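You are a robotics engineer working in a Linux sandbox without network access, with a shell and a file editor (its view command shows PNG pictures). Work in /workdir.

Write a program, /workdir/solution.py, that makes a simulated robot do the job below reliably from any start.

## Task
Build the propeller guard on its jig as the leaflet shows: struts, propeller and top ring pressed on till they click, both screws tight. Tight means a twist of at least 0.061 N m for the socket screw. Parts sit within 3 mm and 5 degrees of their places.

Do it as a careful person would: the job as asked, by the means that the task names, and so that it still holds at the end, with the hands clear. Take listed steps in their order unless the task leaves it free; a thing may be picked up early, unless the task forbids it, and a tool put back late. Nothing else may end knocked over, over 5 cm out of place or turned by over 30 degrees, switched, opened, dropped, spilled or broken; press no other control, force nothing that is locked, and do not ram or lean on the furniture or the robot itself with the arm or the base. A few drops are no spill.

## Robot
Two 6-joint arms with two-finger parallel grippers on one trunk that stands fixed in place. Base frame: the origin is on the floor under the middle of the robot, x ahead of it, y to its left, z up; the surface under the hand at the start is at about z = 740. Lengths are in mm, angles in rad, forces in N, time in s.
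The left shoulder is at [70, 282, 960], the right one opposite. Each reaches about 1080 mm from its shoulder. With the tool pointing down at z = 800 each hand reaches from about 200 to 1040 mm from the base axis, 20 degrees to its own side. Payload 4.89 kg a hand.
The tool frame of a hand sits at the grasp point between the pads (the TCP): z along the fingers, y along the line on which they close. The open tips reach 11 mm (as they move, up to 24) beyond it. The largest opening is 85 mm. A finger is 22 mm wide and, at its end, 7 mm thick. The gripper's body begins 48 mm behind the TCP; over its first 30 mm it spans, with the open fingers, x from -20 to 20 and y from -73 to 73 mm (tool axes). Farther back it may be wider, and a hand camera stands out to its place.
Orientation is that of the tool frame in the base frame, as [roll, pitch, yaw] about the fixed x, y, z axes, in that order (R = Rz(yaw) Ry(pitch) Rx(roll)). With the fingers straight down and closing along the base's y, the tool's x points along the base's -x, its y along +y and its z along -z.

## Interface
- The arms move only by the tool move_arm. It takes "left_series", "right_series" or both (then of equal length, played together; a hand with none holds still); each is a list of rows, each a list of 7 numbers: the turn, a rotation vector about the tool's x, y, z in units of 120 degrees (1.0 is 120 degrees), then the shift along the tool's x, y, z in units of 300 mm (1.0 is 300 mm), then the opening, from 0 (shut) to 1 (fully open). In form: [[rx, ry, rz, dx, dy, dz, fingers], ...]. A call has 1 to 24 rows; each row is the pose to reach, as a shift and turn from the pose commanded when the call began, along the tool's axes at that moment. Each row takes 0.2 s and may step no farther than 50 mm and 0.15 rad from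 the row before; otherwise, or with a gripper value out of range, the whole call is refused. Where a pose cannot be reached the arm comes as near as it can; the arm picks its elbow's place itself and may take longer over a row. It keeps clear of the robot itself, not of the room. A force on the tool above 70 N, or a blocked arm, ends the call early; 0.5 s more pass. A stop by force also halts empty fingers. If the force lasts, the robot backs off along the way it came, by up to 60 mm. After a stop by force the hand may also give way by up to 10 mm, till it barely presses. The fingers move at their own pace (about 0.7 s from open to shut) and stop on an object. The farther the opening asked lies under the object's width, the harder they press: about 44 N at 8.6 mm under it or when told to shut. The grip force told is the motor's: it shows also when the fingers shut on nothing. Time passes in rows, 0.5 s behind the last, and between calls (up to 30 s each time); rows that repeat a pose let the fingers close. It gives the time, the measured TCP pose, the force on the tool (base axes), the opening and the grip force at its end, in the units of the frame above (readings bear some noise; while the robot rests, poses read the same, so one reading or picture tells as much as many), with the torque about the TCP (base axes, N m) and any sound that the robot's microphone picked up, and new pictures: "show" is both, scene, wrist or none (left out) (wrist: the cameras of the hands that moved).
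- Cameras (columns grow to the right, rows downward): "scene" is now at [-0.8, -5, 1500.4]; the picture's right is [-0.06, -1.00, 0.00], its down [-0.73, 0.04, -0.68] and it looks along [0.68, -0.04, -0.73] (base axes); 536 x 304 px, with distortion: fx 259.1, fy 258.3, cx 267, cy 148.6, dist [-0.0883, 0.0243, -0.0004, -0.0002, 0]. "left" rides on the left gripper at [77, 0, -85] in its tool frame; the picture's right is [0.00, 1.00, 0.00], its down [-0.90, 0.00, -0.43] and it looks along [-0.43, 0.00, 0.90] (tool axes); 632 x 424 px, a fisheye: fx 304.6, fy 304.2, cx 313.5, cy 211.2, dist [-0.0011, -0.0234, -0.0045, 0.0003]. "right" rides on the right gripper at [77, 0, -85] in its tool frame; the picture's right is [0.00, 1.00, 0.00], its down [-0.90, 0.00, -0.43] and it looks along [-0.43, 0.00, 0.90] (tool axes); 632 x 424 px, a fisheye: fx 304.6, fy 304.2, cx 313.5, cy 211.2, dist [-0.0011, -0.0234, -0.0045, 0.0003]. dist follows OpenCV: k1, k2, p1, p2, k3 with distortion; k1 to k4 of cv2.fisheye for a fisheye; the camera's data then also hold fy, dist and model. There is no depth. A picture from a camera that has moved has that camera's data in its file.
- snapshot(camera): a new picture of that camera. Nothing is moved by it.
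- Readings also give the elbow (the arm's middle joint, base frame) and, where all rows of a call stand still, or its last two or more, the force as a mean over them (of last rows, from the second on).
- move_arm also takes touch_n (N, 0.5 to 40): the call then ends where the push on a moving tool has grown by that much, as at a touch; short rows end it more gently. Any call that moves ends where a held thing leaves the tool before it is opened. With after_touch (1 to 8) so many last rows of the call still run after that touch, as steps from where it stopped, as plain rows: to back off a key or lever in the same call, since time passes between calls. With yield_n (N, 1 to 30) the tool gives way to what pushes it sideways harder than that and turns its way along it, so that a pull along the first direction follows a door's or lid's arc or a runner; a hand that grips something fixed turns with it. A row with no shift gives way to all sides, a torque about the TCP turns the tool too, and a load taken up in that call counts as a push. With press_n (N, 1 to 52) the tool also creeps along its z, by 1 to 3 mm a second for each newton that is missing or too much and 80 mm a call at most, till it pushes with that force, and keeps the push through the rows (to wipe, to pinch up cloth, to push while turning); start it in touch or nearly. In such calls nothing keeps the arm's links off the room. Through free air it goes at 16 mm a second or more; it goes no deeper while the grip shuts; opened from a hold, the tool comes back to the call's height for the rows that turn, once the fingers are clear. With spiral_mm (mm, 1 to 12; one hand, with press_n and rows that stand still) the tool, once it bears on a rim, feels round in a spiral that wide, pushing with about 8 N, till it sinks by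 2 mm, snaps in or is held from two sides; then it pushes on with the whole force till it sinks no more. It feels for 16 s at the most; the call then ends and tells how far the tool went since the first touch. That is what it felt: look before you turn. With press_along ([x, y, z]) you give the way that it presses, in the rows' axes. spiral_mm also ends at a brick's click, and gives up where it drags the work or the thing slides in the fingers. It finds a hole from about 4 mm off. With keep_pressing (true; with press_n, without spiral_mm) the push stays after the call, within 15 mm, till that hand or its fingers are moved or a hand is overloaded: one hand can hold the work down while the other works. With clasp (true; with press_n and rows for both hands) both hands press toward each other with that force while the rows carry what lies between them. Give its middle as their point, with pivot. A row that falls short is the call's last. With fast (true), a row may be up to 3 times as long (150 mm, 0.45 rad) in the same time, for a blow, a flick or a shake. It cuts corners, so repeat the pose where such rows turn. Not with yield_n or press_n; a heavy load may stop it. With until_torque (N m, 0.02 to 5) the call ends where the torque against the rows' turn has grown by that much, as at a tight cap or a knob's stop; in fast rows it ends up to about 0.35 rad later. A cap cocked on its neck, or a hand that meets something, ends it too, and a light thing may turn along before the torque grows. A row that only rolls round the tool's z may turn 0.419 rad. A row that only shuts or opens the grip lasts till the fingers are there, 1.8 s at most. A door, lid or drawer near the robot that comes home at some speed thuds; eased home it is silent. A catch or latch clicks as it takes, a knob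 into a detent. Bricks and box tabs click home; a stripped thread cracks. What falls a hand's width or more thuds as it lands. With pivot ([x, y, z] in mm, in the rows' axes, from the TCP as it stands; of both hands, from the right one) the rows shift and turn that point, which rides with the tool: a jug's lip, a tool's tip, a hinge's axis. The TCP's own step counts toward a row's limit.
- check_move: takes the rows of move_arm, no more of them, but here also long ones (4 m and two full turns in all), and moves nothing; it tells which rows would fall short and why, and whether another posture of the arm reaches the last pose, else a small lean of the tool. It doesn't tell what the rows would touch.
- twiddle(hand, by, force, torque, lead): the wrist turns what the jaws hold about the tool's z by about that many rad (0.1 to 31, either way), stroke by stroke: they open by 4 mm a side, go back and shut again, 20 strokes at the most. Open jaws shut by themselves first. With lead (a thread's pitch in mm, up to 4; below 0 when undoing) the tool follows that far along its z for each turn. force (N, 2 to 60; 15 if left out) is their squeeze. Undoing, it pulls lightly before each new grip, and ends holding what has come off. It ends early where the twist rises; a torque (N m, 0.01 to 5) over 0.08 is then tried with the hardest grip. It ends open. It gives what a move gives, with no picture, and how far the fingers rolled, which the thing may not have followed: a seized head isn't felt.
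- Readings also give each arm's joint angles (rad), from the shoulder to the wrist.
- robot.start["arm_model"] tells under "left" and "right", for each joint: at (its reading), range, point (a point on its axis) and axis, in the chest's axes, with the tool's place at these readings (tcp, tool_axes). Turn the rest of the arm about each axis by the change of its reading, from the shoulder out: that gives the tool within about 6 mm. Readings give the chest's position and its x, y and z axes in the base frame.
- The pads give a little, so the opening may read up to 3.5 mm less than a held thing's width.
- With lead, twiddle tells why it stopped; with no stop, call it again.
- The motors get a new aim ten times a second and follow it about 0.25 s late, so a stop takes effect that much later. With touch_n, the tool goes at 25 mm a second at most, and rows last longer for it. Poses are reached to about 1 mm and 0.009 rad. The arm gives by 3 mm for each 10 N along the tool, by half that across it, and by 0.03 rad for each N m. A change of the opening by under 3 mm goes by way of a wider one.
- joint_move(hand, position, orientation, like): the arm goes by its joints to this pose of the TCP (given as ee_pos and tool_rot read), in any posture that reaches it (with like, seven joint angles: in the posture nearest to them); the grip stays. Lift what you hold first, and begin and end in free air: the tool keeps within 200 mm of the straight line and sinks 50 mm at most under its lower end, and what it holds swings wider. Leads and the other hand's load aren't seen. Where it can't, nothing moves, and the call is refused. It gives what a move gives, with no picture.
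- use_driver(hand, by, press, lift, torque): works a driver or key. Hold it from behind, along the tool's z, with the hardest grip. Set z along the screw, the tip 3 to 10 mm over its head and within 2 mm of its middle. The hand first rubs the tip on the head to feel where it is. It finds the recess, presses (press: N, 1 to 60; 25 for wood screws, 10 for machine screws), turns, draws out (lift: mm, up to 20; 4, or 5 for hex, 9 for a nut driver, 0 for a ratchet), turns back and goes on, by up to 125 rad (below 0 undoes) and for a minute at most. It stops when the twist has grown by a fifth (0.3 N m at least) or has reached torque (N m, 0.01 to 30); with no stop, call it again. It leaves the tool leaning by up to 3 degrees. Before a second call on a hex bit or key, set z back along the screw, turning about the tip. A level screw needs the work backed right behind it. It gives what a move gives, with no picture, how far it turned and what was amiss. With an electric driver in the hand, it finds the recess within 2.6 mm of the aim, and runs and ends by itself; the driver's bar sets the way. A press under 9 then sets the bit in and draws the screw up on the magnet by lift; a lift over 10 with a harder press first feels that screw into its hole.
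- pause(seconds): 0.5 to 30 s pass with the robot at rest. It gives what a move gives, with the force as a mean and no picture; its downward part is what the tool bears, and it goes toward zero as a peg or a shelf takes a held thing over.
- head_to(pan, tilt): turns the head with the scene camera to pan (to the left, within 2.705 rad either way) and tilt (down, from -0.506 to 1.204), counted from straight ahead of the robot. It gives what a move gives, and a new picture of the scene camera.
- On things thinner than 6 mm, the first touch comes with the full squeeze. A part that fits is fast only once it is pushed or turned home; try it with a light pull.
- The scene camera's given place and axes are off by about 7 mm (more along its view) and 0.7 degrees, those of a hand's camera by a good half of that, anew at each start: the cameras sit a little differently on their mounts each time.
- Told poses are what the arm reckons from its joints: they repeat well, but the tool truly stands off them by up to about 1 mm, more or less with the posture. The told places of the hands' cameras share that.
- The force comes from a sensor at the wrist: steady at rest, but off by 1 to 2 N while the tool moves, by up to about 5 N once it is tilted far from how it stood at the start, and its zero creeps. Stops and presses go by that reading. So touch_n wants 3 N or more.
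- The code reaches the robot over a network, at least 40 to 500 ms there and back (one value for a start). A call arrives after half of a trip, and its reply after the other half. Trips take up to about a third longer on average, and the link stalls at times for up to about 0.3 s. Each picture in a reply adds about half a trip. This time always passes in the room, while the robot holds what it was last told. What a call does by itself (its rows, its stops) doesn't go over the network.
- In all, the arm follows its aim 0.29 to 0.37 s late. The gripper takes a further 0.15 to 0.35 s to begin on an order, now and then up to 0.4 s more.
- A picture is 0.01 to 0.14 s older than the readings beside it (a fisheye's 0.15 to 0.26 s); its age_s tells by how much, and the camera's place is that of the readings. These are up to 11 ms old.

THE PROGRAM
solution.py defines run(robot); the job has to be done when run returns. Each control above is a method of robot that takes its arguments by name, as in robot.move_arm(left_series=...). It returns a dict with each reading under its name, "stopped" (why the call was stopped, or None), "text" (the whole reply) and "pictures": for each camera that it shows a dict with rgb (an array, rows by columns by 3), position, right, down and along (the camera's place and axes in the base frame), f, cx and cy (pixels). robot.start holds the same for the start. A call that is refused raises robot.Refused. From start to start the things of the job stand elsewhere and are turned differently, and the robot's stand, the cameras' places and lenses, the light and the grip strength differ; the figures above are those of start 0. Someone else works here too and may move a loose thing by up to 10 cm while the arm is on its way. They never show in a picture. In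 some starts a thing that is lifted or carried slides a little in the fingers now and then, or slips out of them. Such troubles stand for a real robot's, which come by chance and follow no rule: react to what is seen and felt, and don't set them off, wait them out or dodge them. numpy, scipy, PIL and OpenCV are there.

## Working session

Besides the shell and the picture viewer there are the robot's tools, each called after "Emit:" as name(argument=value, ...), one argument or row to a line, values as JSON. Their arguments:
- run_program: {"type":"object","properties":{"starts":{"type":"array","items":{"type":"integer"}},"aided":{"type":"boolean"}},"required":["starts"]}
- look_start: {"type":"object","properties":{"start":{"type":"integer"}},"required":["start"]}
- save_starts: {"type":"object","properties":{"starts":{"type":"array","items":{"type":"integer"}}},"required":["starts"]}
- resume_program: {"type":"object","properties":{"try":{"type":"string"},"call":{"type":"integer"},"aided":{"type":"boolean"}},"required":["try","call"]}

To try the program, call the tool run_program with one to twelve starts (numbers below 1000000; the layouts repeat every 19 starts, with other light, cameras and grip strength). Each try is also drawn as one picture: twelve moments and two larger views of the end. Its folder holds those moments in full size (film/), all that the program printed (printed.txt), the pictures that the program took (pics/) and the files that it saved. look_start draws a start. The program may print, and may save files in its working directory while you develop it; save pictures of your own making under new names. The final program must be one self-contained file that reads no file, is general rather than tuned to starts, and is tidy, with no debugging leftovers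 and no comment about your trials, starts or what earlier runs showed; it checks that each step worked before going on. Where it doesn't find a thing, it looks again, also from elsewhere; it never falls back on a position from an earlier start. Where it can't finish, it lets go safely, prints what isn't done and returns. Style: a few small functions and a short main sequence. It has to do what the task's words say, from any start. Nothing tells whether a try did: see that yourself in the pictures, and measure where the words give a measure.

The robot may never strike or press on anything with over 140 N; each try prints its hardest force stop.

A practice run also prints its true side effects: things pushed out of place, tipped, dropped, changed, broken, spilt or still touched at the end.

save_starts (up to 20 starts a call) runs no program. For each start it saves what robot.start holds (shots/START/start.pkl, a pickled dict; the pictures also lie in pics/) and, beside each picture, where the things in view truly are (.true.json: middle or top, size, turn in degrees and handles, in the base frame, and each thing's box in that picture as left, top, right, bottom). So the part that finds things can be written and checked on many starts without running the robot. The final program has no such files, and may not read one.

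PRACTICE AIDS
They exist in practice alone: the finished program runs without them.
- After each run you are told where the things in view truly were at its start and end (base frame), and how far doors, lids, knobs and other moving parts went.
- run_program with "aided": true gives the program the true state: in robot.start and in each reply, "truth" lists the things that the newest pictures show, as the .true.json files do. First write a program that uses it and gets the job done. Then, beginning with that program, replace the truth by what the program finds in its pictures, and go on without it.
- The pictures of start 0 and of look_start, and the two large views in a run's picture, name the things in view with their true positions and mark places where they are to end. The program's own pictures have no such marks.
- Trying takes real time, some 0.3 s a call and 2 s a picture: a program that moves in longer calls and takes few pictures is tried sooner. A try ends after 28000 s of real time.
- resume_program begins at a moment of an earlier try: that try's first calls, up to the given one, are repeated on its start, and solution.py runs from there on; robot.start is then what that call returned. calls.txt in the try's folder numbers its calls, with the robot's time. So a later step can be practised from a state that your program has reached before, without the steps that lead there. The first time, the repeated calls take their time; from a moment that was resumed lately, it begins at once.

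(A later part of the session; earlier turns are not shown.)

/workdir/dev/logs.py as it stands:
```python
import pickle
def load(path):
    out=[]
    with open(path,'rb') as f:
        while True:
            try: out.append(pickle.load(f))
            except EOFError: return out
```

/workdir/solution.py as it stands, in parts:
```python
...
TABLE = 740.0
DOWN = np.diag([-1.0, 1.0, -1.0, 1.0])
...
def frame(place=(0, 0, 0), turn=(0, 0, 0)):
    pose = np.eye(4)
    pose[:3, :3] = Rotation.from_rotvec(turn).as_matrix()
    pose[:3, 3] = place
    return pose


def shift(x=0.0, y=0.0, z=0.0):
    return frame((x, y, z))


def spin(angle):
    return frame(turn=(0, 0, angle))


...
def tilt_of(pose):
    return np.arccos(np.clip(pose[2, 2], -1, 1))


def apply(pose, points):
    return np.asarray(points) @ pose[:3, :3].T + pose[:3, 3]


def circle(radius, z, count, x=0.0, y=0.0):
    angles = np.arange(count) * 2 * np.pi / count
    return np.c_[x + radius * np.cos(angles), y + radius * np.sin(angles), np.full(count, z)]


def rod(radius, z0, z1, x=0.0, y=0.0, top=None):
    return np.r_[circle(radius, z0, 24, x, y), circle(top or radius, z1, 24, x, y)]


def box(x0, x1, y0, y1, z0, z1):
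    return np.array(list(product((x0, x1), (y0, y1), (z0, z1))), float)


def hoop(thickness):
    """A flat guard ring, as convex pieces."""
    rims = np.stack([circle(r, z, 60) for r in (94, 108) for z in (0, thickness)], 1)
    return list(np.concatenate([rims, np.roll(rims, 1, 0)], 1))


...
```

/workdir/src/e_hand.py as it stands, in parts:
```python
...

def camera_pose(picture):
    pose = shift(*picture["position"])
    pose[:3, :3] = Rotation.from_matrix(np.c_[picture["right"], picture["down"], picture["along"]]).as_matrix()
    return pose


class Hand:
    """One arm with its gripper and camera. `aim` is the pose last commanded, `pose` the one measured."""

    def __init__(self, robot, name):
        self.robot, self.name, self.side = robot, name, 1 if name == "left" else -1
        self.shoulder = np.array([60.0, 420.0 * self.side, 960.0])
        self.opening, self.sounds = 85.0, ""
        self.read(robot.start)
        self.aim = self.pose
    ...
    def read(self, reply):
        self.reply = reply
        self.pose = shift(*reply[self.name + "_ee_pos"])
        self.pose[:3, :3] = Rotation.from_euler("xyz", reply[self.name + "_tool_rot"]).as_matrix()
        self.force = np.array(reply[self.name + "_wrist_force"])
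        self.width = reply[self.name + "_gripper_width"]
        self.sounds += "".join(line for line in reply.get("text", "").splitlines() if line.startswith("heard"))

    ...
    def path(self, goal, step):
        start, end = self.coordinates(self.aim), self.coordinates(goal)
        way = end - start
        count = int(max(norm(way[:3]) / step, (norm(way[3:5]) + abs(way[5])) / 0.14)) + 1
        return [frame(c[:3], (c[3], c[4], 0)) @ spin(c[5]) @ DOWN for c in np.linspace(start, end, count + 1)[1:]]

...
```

View /tmp/m.png

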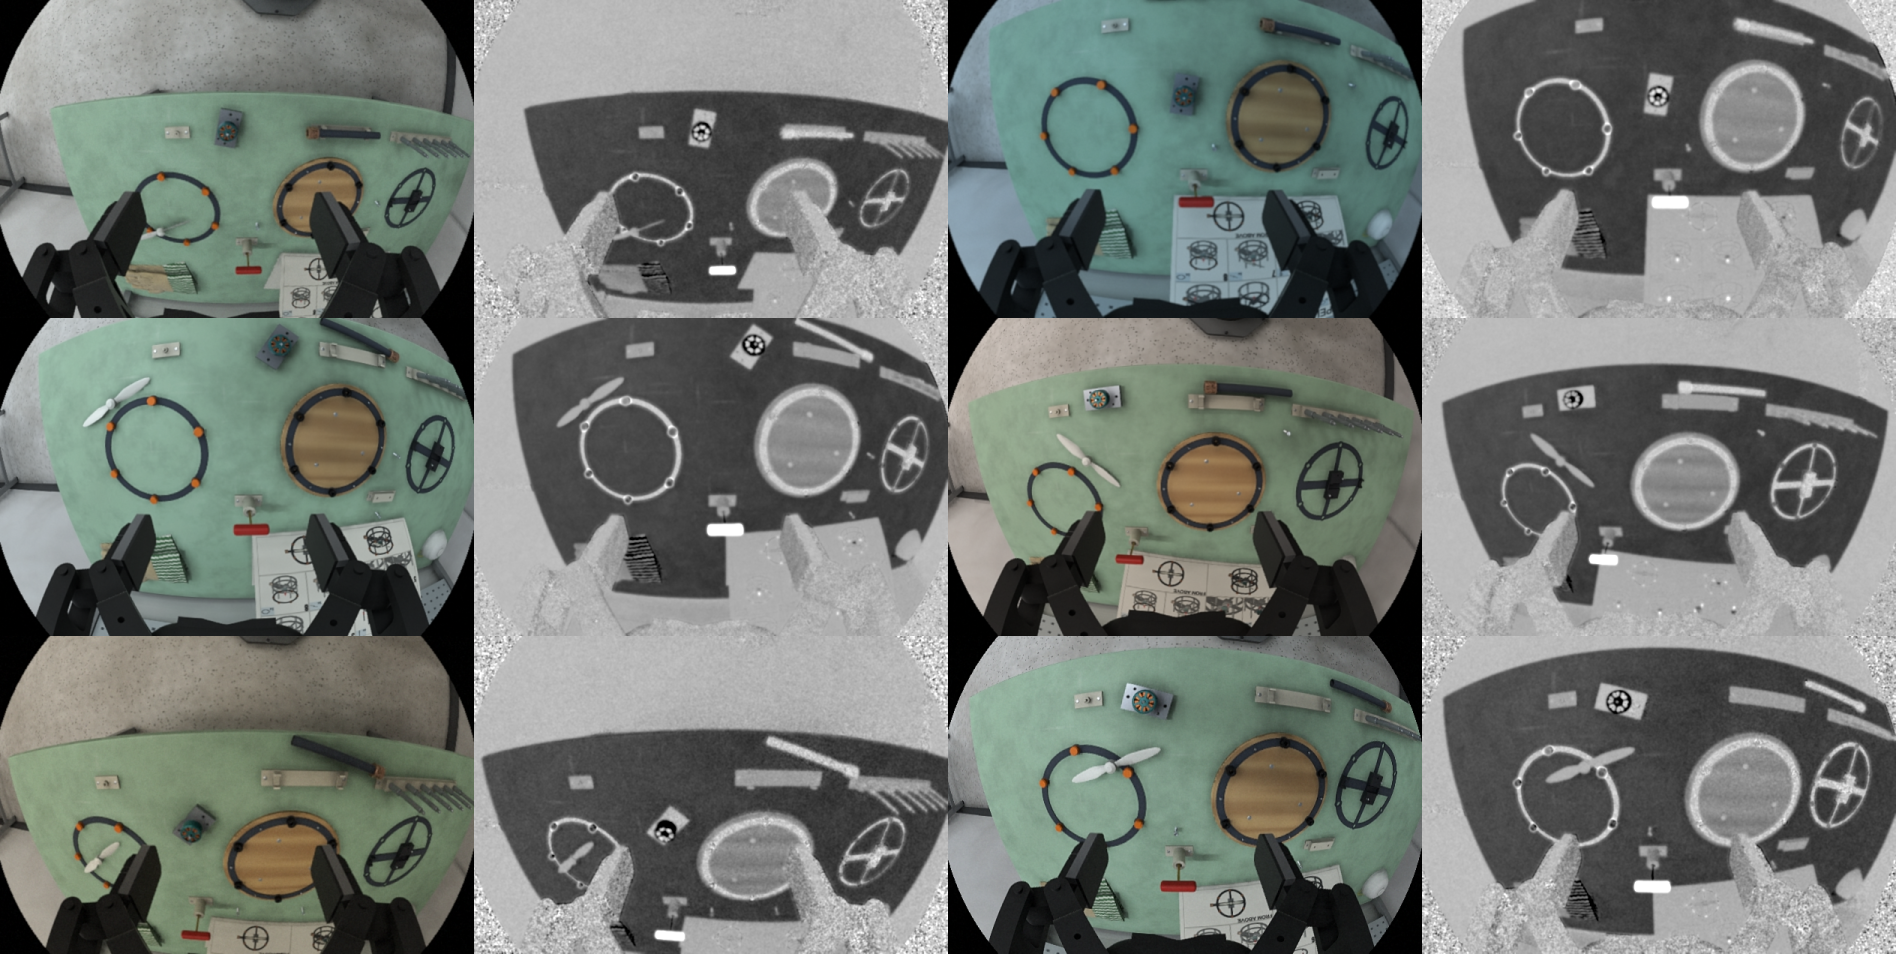

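```bash
cd /workdir; cat > src/b_parts.py <<'EOF'


# ---------------------------------------------------------------- the parts and the hand

ANY, GREEN, DARK, PALE, WARM, TEAL = range(6)
HOLES = circle(101, 0, 6)[:, :2]


def fingertip(opening):
    """How far the fingertips reach beyond the TCP."""
    return np.interp(opening, (20, 40, 72, 85), (24, 22, 15, 11))


def hand_boxes(shut, opened):
    """The room that the gripper takes in the tool frame while its opening lies between these two."""
    tip, near, far = fingertip(shut), shut / 2, opened / 2
    finger = [(11, far + 7, tip - 6, tip), (11, far + 12, tip - 38, tip - 6), (20, far + 22, tip - 45, tip - 38),
              (20, min(far + 34, 75), tip - 60, tip - 45), (20, 74, -49, min(tip - 60, -40))]
    boxes = [box(-x, x, side * near, side * y, z0, z1) for x, y, z0, z1 in finger for side in (1, -1)]
    return boxes + [box(-20, 20, -74, 74, -90, -48)]


@dataclass(eq=False)
class Grasp:
    """A pinch at a point of a part, `inset` behind the fingertips and `aside` from the middle of the pads."""
    point: tuple
    width: float
    inset: float
    turn: float = 0.0
    lean: float = 0.0
    aside: float = 0.0
    cost: float = 0.0

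    def __post_init__(self):
        self.opening = min(self.width + 12, 85)
        self.tool = (shift(*self.point) @ spin(np.radians(self.turn)) @ frame(turn=(0, np.radians(self.lean), 0))
                     @ DOWN @ shift(-self.aside, 0, self.inset - fingertip(self.width)))


@dataclass(eq=False)
class Part:
    """`pieces` are convex. `marks` are points with the colour that shows there. `rests` are the ways in which
    it stands or lies over the table, the usual one first. It looks the same after 1 / `turns` of a turn.
    It may be let go `drop` over its seat."""
    name: str
    pieces: list
    marks: list
    grasps: list = field(default_factory=list)
    rests: list = field(default_factory=lambda: [np.eye(4)])
    turns: int = 1
    drop: float = 1.5
    clicks: bool = False
    dark: bool = True

    def __post_init__(self):
        self.corners = np.concatenate(self.pieces)
        self.middle = (self.corners.min(0) + self.corners.max(0)) / 2
        self.radius = norm(self.corners - self.middle, axis=1).max()

    def at(self, pose):
        return [apply(pose, piece) for piece in self.pieces]


def lying(height, middle, lean=90.0):
    """Rest of a part on its side, with the point `middle` of its axis at this height."""
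    return frame((0, 0, height), (np.radians(lean), 0, 0)) @ shift(z=-middle)


def axis(z0, z1, count):
    return np.linspace((0, 0, z0), (0, 0, z1), count)


def sleeve(radius, z0, z1, count):
    return np.concatenate([circle(radius, z, 8) for z in np.linspace(z0, z1, count)])


def spokes(xs, ys, z):
    return np.array([(x, y, z) for x in xs for y in ys], float)


def blades():
    stations = ((9, 5.3), (18, 6.6), (30, 9.4), (45, 9.8), (60, 8.6), (75, 6.5), (85, 3.7), (89, 0.9))
    cuts = [[(r, half * np.cos(0.4 - r / 318), 5 + half * np.sin(0.4 - r / 318) + skin)
             for half in (-chord, chord) for skin in (-0.6, 0.6)] for r, chord in stations]
    return [np.array(a + b) * (side, side, 1) for a, b in zip(cuts, cuts[1:]) for side in (1, -1)]


def handle():
    corner = np.concatenate([circle(3.5 * np.cos(a), 3.5 * np.sin(a), 8) for a in np.linspace(-1.57, 1.57, 5)])
    return np.concatenate([corner + point for point in box(-26.5, 26.5, -4.5, 4.5, 90.5, 99.5)])


BAND = hoop(2.5) + [rod(9.5, 0, 2.5, x, y) for x, y in HOLES]
BESIDE_BAND = np.r_[circle(86, 1, 18), circle(117, 1, 18)]
LOWER_RING = Part(
    "lower ring", BAND + [rod(8, 0, 11.7, x, y) for x, y in HOLES],
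    [(DARK, circle(101, 1, 24)), (WARM, np.r_[circle(84, 0, 18), circle(40, 0, 6)]), (GREEN, circle(128, -8, 18))],
    rests=[shift(z=8.5)], turns=72)
STRUT = Part(
    "strut", [rod(4, 0, 8), rod(6.5, 8, 39), rod(4.5, 39, 101), rod(3, 101, 108), rod(3, 108, 110, top=2)],
    [(ANY, axis(12, 56, 5)), (ANY, axis(64, 104, 5)), (GREEN, sleeve(15, 50, 100, 3)), (GREEN, axis(119, 127, 2))],
    [Grasp((0, 0, 70), 9, 14, lean=lean, cost=abs(lean) / 15) for lean in (0, 15, -15)]
    + [Grasp((0, 0, 55), 9, 3.3, lean=-45, aside=-7.7, cost=5)],
    rests=[shift(z=7), lying(6.5, 55)], turns=24, clicks=True)
MIDDLE_RING = Part(
    "middle ring", BAND + [box(-96, 96, -6, 6, 0, 2.5), box(-11, 11, -96, 96, 0, 2.5), box(-36, 36, -20, 20, 0, 15),
                           box(-12, 12, -107, -95, 0, 14.5)],
    [(DARK, circle(101, 1, 24)), (GREEN, BESIDE_BAND), (DARK, spokes((-28, 28), (-13, 13), 12)),
     (DARK, np.r_[spokes((-80, -60, 60, 80), (0,), 1), spokes((-7, 7), (-75, -45, 45, 75), 1)]),
     (GREEN, np.r_[spokes((-75, 75), (-13, 13), 1), spokes((-19, 19), (-70, 70), 1)])],
    [Grasp((0, 0, 9), 72, 4.3, turn=turn, lean=lean, cost=abs(lean) / 10)
     for turn in (90, 270) for lean in (0, 8, -8, 16, -16)], dark=True)
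TUBE = Part(
    "tube", [rod(8, -85, 65), rod(12, 65, 85)],
    [(DARK, axis(-78, 58, 10)), (WARM, axis(69, 81, 3)), (GREEN, sleeve(22, -60, 60, 3))],
    [Grasp((0, 0, z), 16, inset, lean=side * (90 + lean), cost=abs(lean) / 10 + (z < 0) + 2 * (inset < 5))
     for z in (15, -15) for inset in (6.5, 3.5) for side in (1, -1) for lean in (0, 15, -15)],
    rests=[lying(10, 0, 88.5), lying(20, 0)], turns=36)
CLAMP = Part(
    "motor clamp", [box(-36, 36, -20, 20, 0, 12), rod(17.4, 12, 33), rod(2.5, 33, 42.5)],
    [(ANY, spokes((-31, -22, 22, 31), (-15, 15), 10)), (TEAL, circle(15, 28, 12)),
     (GREEN, np.r_[spokes((-44, 44), (-12, 12), 4), spokes((-26, 26), (-28, 28), 4)])],
    [Grasp((0, 0, 23), 34.8, 8.5 - abs(lean) / 6, turn=turn, lean=lean, cost=abs(lean) / 10)
     for turn in (0, 45, 90, 135) for lean in (0, 15, -15)]
    + [Grasp((0, 0, 25), 34.8, 3.5, turn=turn, lean=-45, aside=-4, cost=5) for turn in (90, 270)],
    rests=[np.eye(4), lying(19.5, 12, 97)], turns=2, dark=False)
SCREW = Part(
    "screw", [rod(2.5, 0, 16), rod(4.25, 16, 21)],
    [(ANY, axis(3, 19, 5)), (GREEN, sleeve(11, 4, 20, 2)), (GREEN, np.r_[axis(28, 32, 2), sleeve(18, 10, 10, 1)])],
    [Grasp((0, 0, 18.5), 8.5, 11.5 - abs(lean) / 5, lean=lean, aside=aside, cost=abs(lean) / 8)
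     for aside in (3.5, -3.5) for lean in (0, 12, -12)]
    + [Grasp((0, 0, 18.5), 8.5, 2.1, lean=-45, aside=-8.9, cost=5)],
    rests=[np.eye(4), lying(3.5, 10.5, 84)], turns=24, drop=7.5, dark=False)
PROPELLER = Part(
    "propeller", [rod(10, 0, 13.2), rod(10, 13.2, 17.2, top=4.8)] + blades(),
    [(PALE, spokes((-75, -55, -35, 0), (0,), 7)), (PALE, spokes((0, 35, 55, 75), (0,), 7)),
     (GREEN, np.r_[spokes((-70, -45, 45, 70), (-17, 17), 5), spokes((-100, 100), (0,), 5)])],
    [Grasp((0, 0, 7), 20, inset, cost=5 - inset) for inset in (5, 2)],
    rests=[np.eye(4)] + [frame((0, 0, 12), (roll, 0, 0)) @ shift(z=-7) for roll in (-0.45, 0.45)],
    turns=2, clicks=True, dark=False)
TOP_RING = Part(
    "top ring", BAND + [rod(7.9, 0, 13, x, y) for x, y in HOLES],
    [(DARK, circle(101, 1, 24)[np.arange(24) % 4 > 0]), (WARM, circle(101, 10, 6)), (GREEN, BESIDE_BAND)],
    [Grasp((101, 0, 8.5), 15.8, 4.7, turn=turn) for turn in (90, 270)], turns=6, drop=4.0)
KEY = Part(
    "hex key", [rod(2.15, 0, 88), handle()],
    [(WARM, spokes((-24, -12, 0, 12, 24), (0,), 95)), (ANY, axis(60, 80, 3)), (GREEN, spokes((-20, 20), (-16, 16), 72))],
    [Grasp((0, 0, 95), 16, 24)]
    + [Grasp((0, 0, 95), 60, 4.2, turn=90, lean=-45, aside=-6.8, cost=5)],
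    rests=[shift(z=5), lying(8, 95, 86.5)], turns=2, drop=3.0, dark=False)
EOF
cat > src/c_sight.py <<'EOF'


# ---------------------------------------------------------------- pictures

def ramp(values, low, high):
    return np.clip((values - low) / (high - low), 0, 1)


def colour_classes(rgb):
    """How much each pixel belongs to each class, judged against the green of the table in the same picture."""
    red, green, blue = np.log(cv2.GaussianBlur(rgb.astype(np.float32), (0, 0), 0.8) + 8).transpose(2, 0, 1)
    hues = np.dstack([red - green, blue - green, green])
    bright = hues[green > np.log(60)]
    table = np.median(bright[bright[:, :2].sum(1) < np.percentile(bright[:, :2].sum(1), 15)], 0)
    table = np.median(bright[norm(bright[:, :2] - table[:2], axis=1) < 0.06], 0)
    red, blue, light = (hues - table).transpose(2, 0, 1)
    thing, warm = ramp(np.hypot(red, blue), 0.045, 0.12), ramp(red - blue, 0.2, 0.35)
    dark = ramp(-light, 0.3, 0.55)
    plain = thing * (1 - warm)
    return np.dstack([thing, 1 - thing, plain * dark, plain * (1 - dark), warm, ramp(-red, 0.03, 0.15)])


def camera_pose(picture):
    pose = shift(*picture["position"])
    pose[:3, :3] = Rotation.from_matrix(np.c_[picture["right"], picture["down"], picture["along"]]).as_matrix()
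    return pose


class View:
    """A picture with its camera. `blind` marks the pixels that show only the fingers or the rim of the lens."""

    def __init__(self, picture, hand=None):
        self.fisheye, self.distortion = picture["model"] == "fisheye", np.array(picture["dist"])
        self.focal, self.centre = np.array([picture["f"], picture["fy"]]), np.array([picture["cx"], picture["cy"]])
        self.image = cv2.GaussianBlur(picture["rgb"].astype(np.float32), (0, 0), 0.7)
        self.colours = colour_classes(picture["rgb"])
        self.blind = np.zeros(self.image.shape[:2], np.uint8)
        self.pose = hand.pose @ hand.mount if hand else camera_pose(picture)
        if hand:
            self.tool = hand.pose
            self.blind = self.cover([apply(hand.pose, b) for b in hand_boxes(hand.width, hand.width)])[::2, ::2].copy()
            self.blind[norm(np.indices(self.blind.shape)[::-1].transpose(1, 2, 0) - self.centre, axis=2) > 305] = 1

    def pixels(self, local):
        """Pixels of points given in the camera's frame."""
        radius = np.hypot(local[:, 0], local[:, 1]) + 1e-9
        angle = np.minimum(np.arctan2(radius, local[:, 2]), 1.4)
        ray, terms = (angle, self.distortion) if self.fisheye else (np.tan(angle), self.distortion[:2])
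        return local[:, :2] * (ray * np.polyval([*terms[::-1], 1], ray * ray) / radius)[:, None] * self.focal + self.centre

    def project(self, points):
        return self.pixels(apply(inv(self.pose), points))

    def index(self, pixels):
        """Rows and columns of these pixels, and which of them show the scene."""
        exact = np.rint(pixels).astype(int)
        column, row = np.clip(exact, 3, np.array(self.blind.shape[::-1]) - 4).T
        return row, column, (column == exact[:, 0]) & (row == exact[:, 1]) & (self.blind[row, column] == 0)

    def contours(self, pieces):
        """Points along the contour of each convex piece, a few pixels apart."""
        to_camera = inv(self.pose)
        for piece in pieces:
            local = apply(to_camera, piece)
            if local[:, 2].min() > 3:
                hull = cv2.convexHull((300 * local[:, :2] / local[:, 2:]).astype(np.float32), returnPoints=False)[:, 0]
                corners, pixels = piece[hull], self.pixels(local[hull])
                counts = np.maximum(norm(np.roll(pixels, -1, 0) - pixels, axis=1) // 4, 1).astype(int)
                steps = np.repeat((np.roll(corners, -1, 0) - corners) / counts[:, None], counts, 0)
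                yield corners[0] + np.cumsum(steps, 0)

    def cover(self, pieces):
        """Mask of the pieces, at twice the size of the picture."""
        mask = np.zeros(np.array(self.blind.shape) * 2, np.uint8)
        for contour in self.contours(pieces):
            cv2.fillPoly(mask, [np.rint(self.project(contour) * 16 + 4).astype(np.int32)], 1, shift=3)
        return mask

    def outline(self, pieces, clutter):
        """Points on the free silhouette of the pieces, with their pixels and outward normals."""
        contours = list(self.contours(pieces)) or [np.zeros((2, 3))]
        starts, ends = np.concatenate(contours), np.concatenate([np.roll(c, -1, 0) for c in contours])
        points, along = (starts + ends) / 2, self.project(ends) - self.project(starts)
        pixels, lengths = self.project(points), norm(along, axis=1)
        normals = along[:, ::-1] * (1, -1) / (lengths[:, None] + 1e-9)
        mask, keep = self.cover(pieces) | clutter, np.diff(np.cumsum(np.minimum(lengths, 2)) // 2, prepend=0) > 0
        for distance in (1.2, 2.5):
            keep &= self.index(pixels + distance * normals)[2]
            column, row = np.clip(np.rint(2 * (pixels + distance * normals) + 0.5).astype(int), 0,
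                                  np.array(mask.shape[::-1]) - 1).T
            keep &= mask[row, column] == 0
        return points[keep], pixels[keep], normals[keep]

    def edges(self, pixels, normals, reach, dark):
        """How far along each normal the strongest near edge lies, and whether there is one."""
        steps = np.arange(-reach - 1, reach + 1.01, 0.5)
        spots = (pixels[:, None] + normals[:, None] * steps[:, None]).astype(np.float32)
        profile = cv2.remap(self.image, spots[..., 0], spots[..., 1], cv2.INTER_LINEAR, borderMode=cv2.BORDER_REPLICATE)
        slope, steps = profile[:, 2:] - profile[:, :-2], steps[2:-2]
        slope = slope @ (0.6, 0.6, 0.3) if dark else norm(slope, axis=2) + 2 * np.abs(slope @ (-0.5, 1, -0.5))
        before, here, after = slope[:, :-2], slope[:, 1:-1], slope[:, 2:]
        strength = np.where((here >= before) & (here >= after) & (here > 4), here * np.exp(-(steps / reach) ** 2 / 2), 0)
        best = np.arange(len(pixels)), strength.argmax(1)
        fine = (before - after)[best] / np.minimum((before - 2 * here + after)[best], -1e-6)
        return steps[best[1]] + 0.25 * np.clip(fine, -1, 1), strength[best] > 0


def fit_edges(part, views, poses, spread, reaches, others=()):
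    """Finds the parameters for which the part's silhouette lies on edges in the views. `poses(x)` gives the pose of
    the part and of each camera. Returns the parameters and, for each view, the share of the silhouette that fits."""
    x, clutter = np.zeros(len(spread)), [view.cover(others) for view in views]
    for reach in reaches:
        pose, cameras = poses(x)
        matches, counts = [], []
        for view, camera, mask in zip(views, cameras, clutter):
            view.pose = camera
            points, pixels, normals = view.outline(part.at(pose), mask)
            offsets, found = view.edges(pixels, normals, reach, part.dark) if len(points) else ([], np.zeros(0, bool))
            matches.append((apply(inv(pose), points[found]), (pixels + normals * np.c_[offsets])[found], normals[found]))
            counts.append(max(len(points), 12))

        def misfits(x):
            pose, cameras = poses(x)
            return [((view.pixels(apply(inv(camera) @ pose, points)) - pixels) * normals).sum(1)
                    for view, camera, (points, pixels, normals) in zip(views, cameras, matches)]

        for _ in range(4):
            misfit = np.concatenate(misfits(x))
            slopes = np.stack([np.concatenate(misfits(x + 1e-3 * step)) - misfit for step in np.diag(spread)], 1) / 1e-3
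            weighted = slopes.T / (1 + (misfit / max(reach / 5, 0.5)) ** 2)
            x = x - spread * np.linalg.solve(weighted @ slopes + np.eye(len(x)), weighted @ misfit + x / spread)
    return x, [np.sum(np.abs(misfit) < 0.8) / count for misfit, count in zip(misfits(x), counts)]


def refine(part, pose, views, spread, reaches=(6, 4, 3, 2), pivot=None, others=()):
    """The pose near this one that fits the views best. `spread` is its doubt in shift and turn about the pivot."""
    pivot = shift(*apply(pose, part.middle)) if pivot is None else pivot
    cameras, local = [view.pose for view in views], inv(pivot) @ pose
    x, shares = fit_edges(part, views, lambda x: (pivot @ frame(x[:3], x[3:]) @ local, cameras),
                          np.array(spread, float), reaches, others)
    return pivot @ frame(x[:3], x[3:]) @ local, min(shares)


def colours_at(views, points):
    """Colour classes at these points, as a mean over the views in which the nearer ones count more."""
    total, weights = np.zeros((len(points), 6), np.float32), np.full(len(points), 1e-3, np.float32)
    for view in views:
        local = apply(inv(view.pose), points).astype(np.float32)
        row, column, seen = view.index(view.pixels(local))
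        weight = seen * (1e5 / (local * local).sum(1)) ** 2
        total += view.colours[row, column] * weight[:, None]
        weights += weight
    return total / weights[:, None]


def likeness(part, pose, views):
    """How well the colours in the views agree with the part at this pose, from 0 to 1."""
    means = [colours_at(views, apply(pose, points))[:, colour].mean() for colour, points in part.marks]
    return np.prod(means) ** (1 / len(means))


class Area:
    """A rectangle of the table as several views show it, in which parts can be searched for."""

    def __init__(self, views, low, high, cell=2.0):
        self.views, self.cell, self.layers = views, cell, {}
        self.grid = np.stack(np.meshgrid(*[np.arange(a, b, cell) for a, b in zip(low, high)], indexing="ij"), 2)

    def layer(self, height):
        level = round(height / 4) * 4
        if level not in self.layers:
            flat = self.grid.reshape(-1, 2)
            colours = colours_at(self.views, np.c_[flat, np.full(len(flat), TABLE + level)])
            self.layers[level] = np.ascontiguousarray(colours.T).reshape(6, *self.grid.shape[:2])
        return self.layers[level]

    def scores(self, part, pose):
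        """Likeness of the part, turned and raised as in this pose, over each cell."""
        rows, columns = self.grid.shape[:2]
        score = np.ones((rows, columns), np.float32)
        for colour, points in part.marks:
            total = np.zeros_like(score)
            for x, y, z in apply(pose, points):
                i, j = round(x / self.cell), round(y / self.cell)
                if abs(i) < rows and abs(j) < columns:
                    total[max(-i, 0):rows - max(i, 0), max(-j, 0):columns - max(j, 0)] += \
                        self.layer(z)[colour, max(i, 0):rows + min(i, 0), max(j, 0):columns + min(j, 0)]
            score *= total / len(points)
        return score ** (1 / len(part.marks))

    def search(self, part, rests, count=1):
        """The likeliest places of the part: for each one, its likeness and the poses worth a closer fit."""
        poses = []
        for rest in rests:
            span = 2 * np.pi / (part.turns if tilt_of(rest) < 1 else 1)
            steps = 1 if span < 0.3 else int(span * part.radius / (2.5 * self.cell)) + 1
            poses.append([spin(yaw) @ rest for yaw in np.arange(steps) * span / steps])
        best, which = np.zeros((2, len(rests), *self.grid.shape[:2]), np.float32)
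        for r, turned in enumerate(poses):
            for k, pose in enumerate(turned):
                score = self.scores(part, pose)
                which[r][score > best[r]] = k
                np.maximum(best[r], score, out=best[r])
        for _ in range(count):
            top, spot = best.max(), self.grid[np.unravel_index(best.argmax(), best.shape)[1:]]
            near = norm(self.grid - spot, axis=2) < 25
            cells = [np.unravel_index((scores * near).argmax(), near.shape) for scores in best]
            yield top, [shift(*self.grid[cell], TABLE) @ poses[r][int(which[r][cell])]
                        for r, cell in enumerate(cells) if best[r][cell] >= 0.85 * top]
            best[:, near] = 0
EOF
python - <<'EOF'
import re
s=open('/workdir/src/e_hand.py').read()
a=s.index('def camera_pose'); b=s.index('class Hand')
open('/workdir/src/e_hand.py','w').write(s[:a]+s[b:])
EOF
cat > dev/build.py <<'EOF'
import glob,sys
def source(final=False, skip=()):
    s=''.join(open(f).read() for f in sorted(glob.glob('/workdir/src/*.py')) if not any(k in f for k in skip))
    if final: s=''.join(l for l in s.splitlines(True) if not l.rstrip().endswith('#dbg')).rstrip()+'\n'
    return s
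if __name__=='__main__':
    open('/workdir/solution.py','w').write(source('final' in sys.argv))
EOF
cat > dev/off.py <<'EOF'
import sys,os; sys.path.insert(0,'/workdir/dev')
from build import source
from logs import load
from types import SimpleNamespace as NS
open('/tmp/sol_mod.py','w').write(source()); sys.path.insert(0,'/tmp')
from sol_mod import *
def mkview(d,mount=None):
    v=View(d,NS(pose=d['pose'],mount=d['mount'] if mount is None else mount,width=d['width'])); v.d=d; return v
def overlay(view,pieces,size=400,gamma=0.8,others=(),pad=15):
    P,uv,nr=view.outline(pieces,view.cover(others))
    allp=view.project(np.concatenate(pieces)); h,w=view.blind.shape
    x0,y0=np.clip(allp.min(0)-pad,0,[w-20,h-20]).astype(int); x1,y1=np.clip(allp.max(0)+pad,20,[w,h]).astype(int)
    im=(255*(view.d['rgb'][y0:y1,x0:x1]/255.)**gamma).astype(np.uint8); sc=size/max(im.shape[:2])
    im=cv2.resize(im,None,fx=sc,fy=sc,interpolation=cv2.INTER_CUBIC)
    for u in uv: cv2.circle(im,tuple(np.round(((u-[x0,y0]+0.5)*sc-0.5)*8).astype(int)),7,(255,0,0),-1,cv2.LINE_AA,3)
    return im
def tile(ims,out='/tmp/m.png',cols=4):
    h=max(i.shape[0] for i in ims);w=max(i.shape[1] for i in ims)
    W=np.zeros((h*((len(ims)+cols-1)//cols),w*cols,3),np.uint8)
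    for k,i in enumerate(ims): W[(k//cols)*h:(k//cols)*h+i.shape[0],(k%cols)*w:(k%cols)*w+i.shape[1]]=i
    cv2.imwrite(out,W[...,::-1])
EOF
cat > /tmp/t1.py <<'EOF'
import sys; sys.path.insert(0,'/workdir/dev')
from off import *
J=[(763,0),(713,50),(613,-150),(763,-100),(663,50),(763,-100),(663,-50),(663,-100),(763,0),(663,0),(613,-50),(663,-100),(763,50),(663,-50),(763,0),(663,-150),(763,-150),(713,-100),(763,-50)]
for s in list(range(19))+[19,21,35,54,73,92]:
    o=pickle.load(open(f'/workdir/shots/{s}/start.pkl','rb')); t=time.time()
    v=View(o['pictures']['scene'])
    r=list(Area([v],(300,-600),(1100,600),4).search(LOWER_RING,LOWER_RING.rests,1))
    print(s,round(float(r[0][0]),2),r[0][1][0][:2,3]-J[s%19],round(time.time()-t,2),end=' | ')
EOF
python /tmp/t1.py
```

```text
0 0.78 [ 1. 16.] 0.04 | 1 0.77 [-1. 14.] 0.04 | 2 0.9 [-1.  2.] 0.04 | 3 0.64 [  1. -12.] 0.04 | 4 0.79 [-3.  2.] 0.03 | 5 0.63 [ 5. 24.] 0.03 | 6 0.74 [29.  2.] 0.03 | 7 0.68 [-11.   4.] 0.03 | 8 0.58 [ 17. -12.] 0.03 | 9 0.78 [9. 0.] 0.03 | 10 0.9 [ -1. -14.] 0.03 | 11 0.73 [25. -8.] 0.03 | 12 0.57 [29. -6.] 0.03 | 13 0.88 [-3.  6.] 0.03 | 14 0.75 [-23.   0.] 0.03 | 15 0.61 [33. 10.] 0.03 | 16 0.74 [ 1. -6.] 0.03 | 17 0.68 [ 3. -4.] 0.03 | 18 0.58 [ 5. -6.] 0.03 | 19 0.58 [33.  8.] 0.03 | 21 0.64 [31. -6.] 0.03 | 35 0.76 [  9. -18.] 0.03 | 54 0.67 [-3. -2.] 0.03 | 73 0.58 [ 1. 18.] 0.03 | 92 0.79 [  5. -10.] 0.03 | 
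```

```bash
cd /workdir && ls && wc -l src/*.py dev/*.py
```

```text
dev
pics
runs
shots
solution.py
src
start0
   64 src/a_geometry.py
  150 src/b_parts.py
  210 src/c_sight.py
  105 src/e_hand.py
    9 src/y_debug.py
   58 dev/arm.py
   36 dev/base.py
    7 dev/build.py
   27 dev/cal0.py
   21 dev/cal1.py
   24 dev/cal2.py
   33 dev/geo0.py
   28 dev/geo1.py
    5 dev/geo2.py
    6 dev/geo3.py
   23 dev/geo4.py
    7 dev/logs.py
   20 dev/mont.py
   21 dev/off.py
   20 dev/show.py
  112 dev/vis.py
  986 total
```

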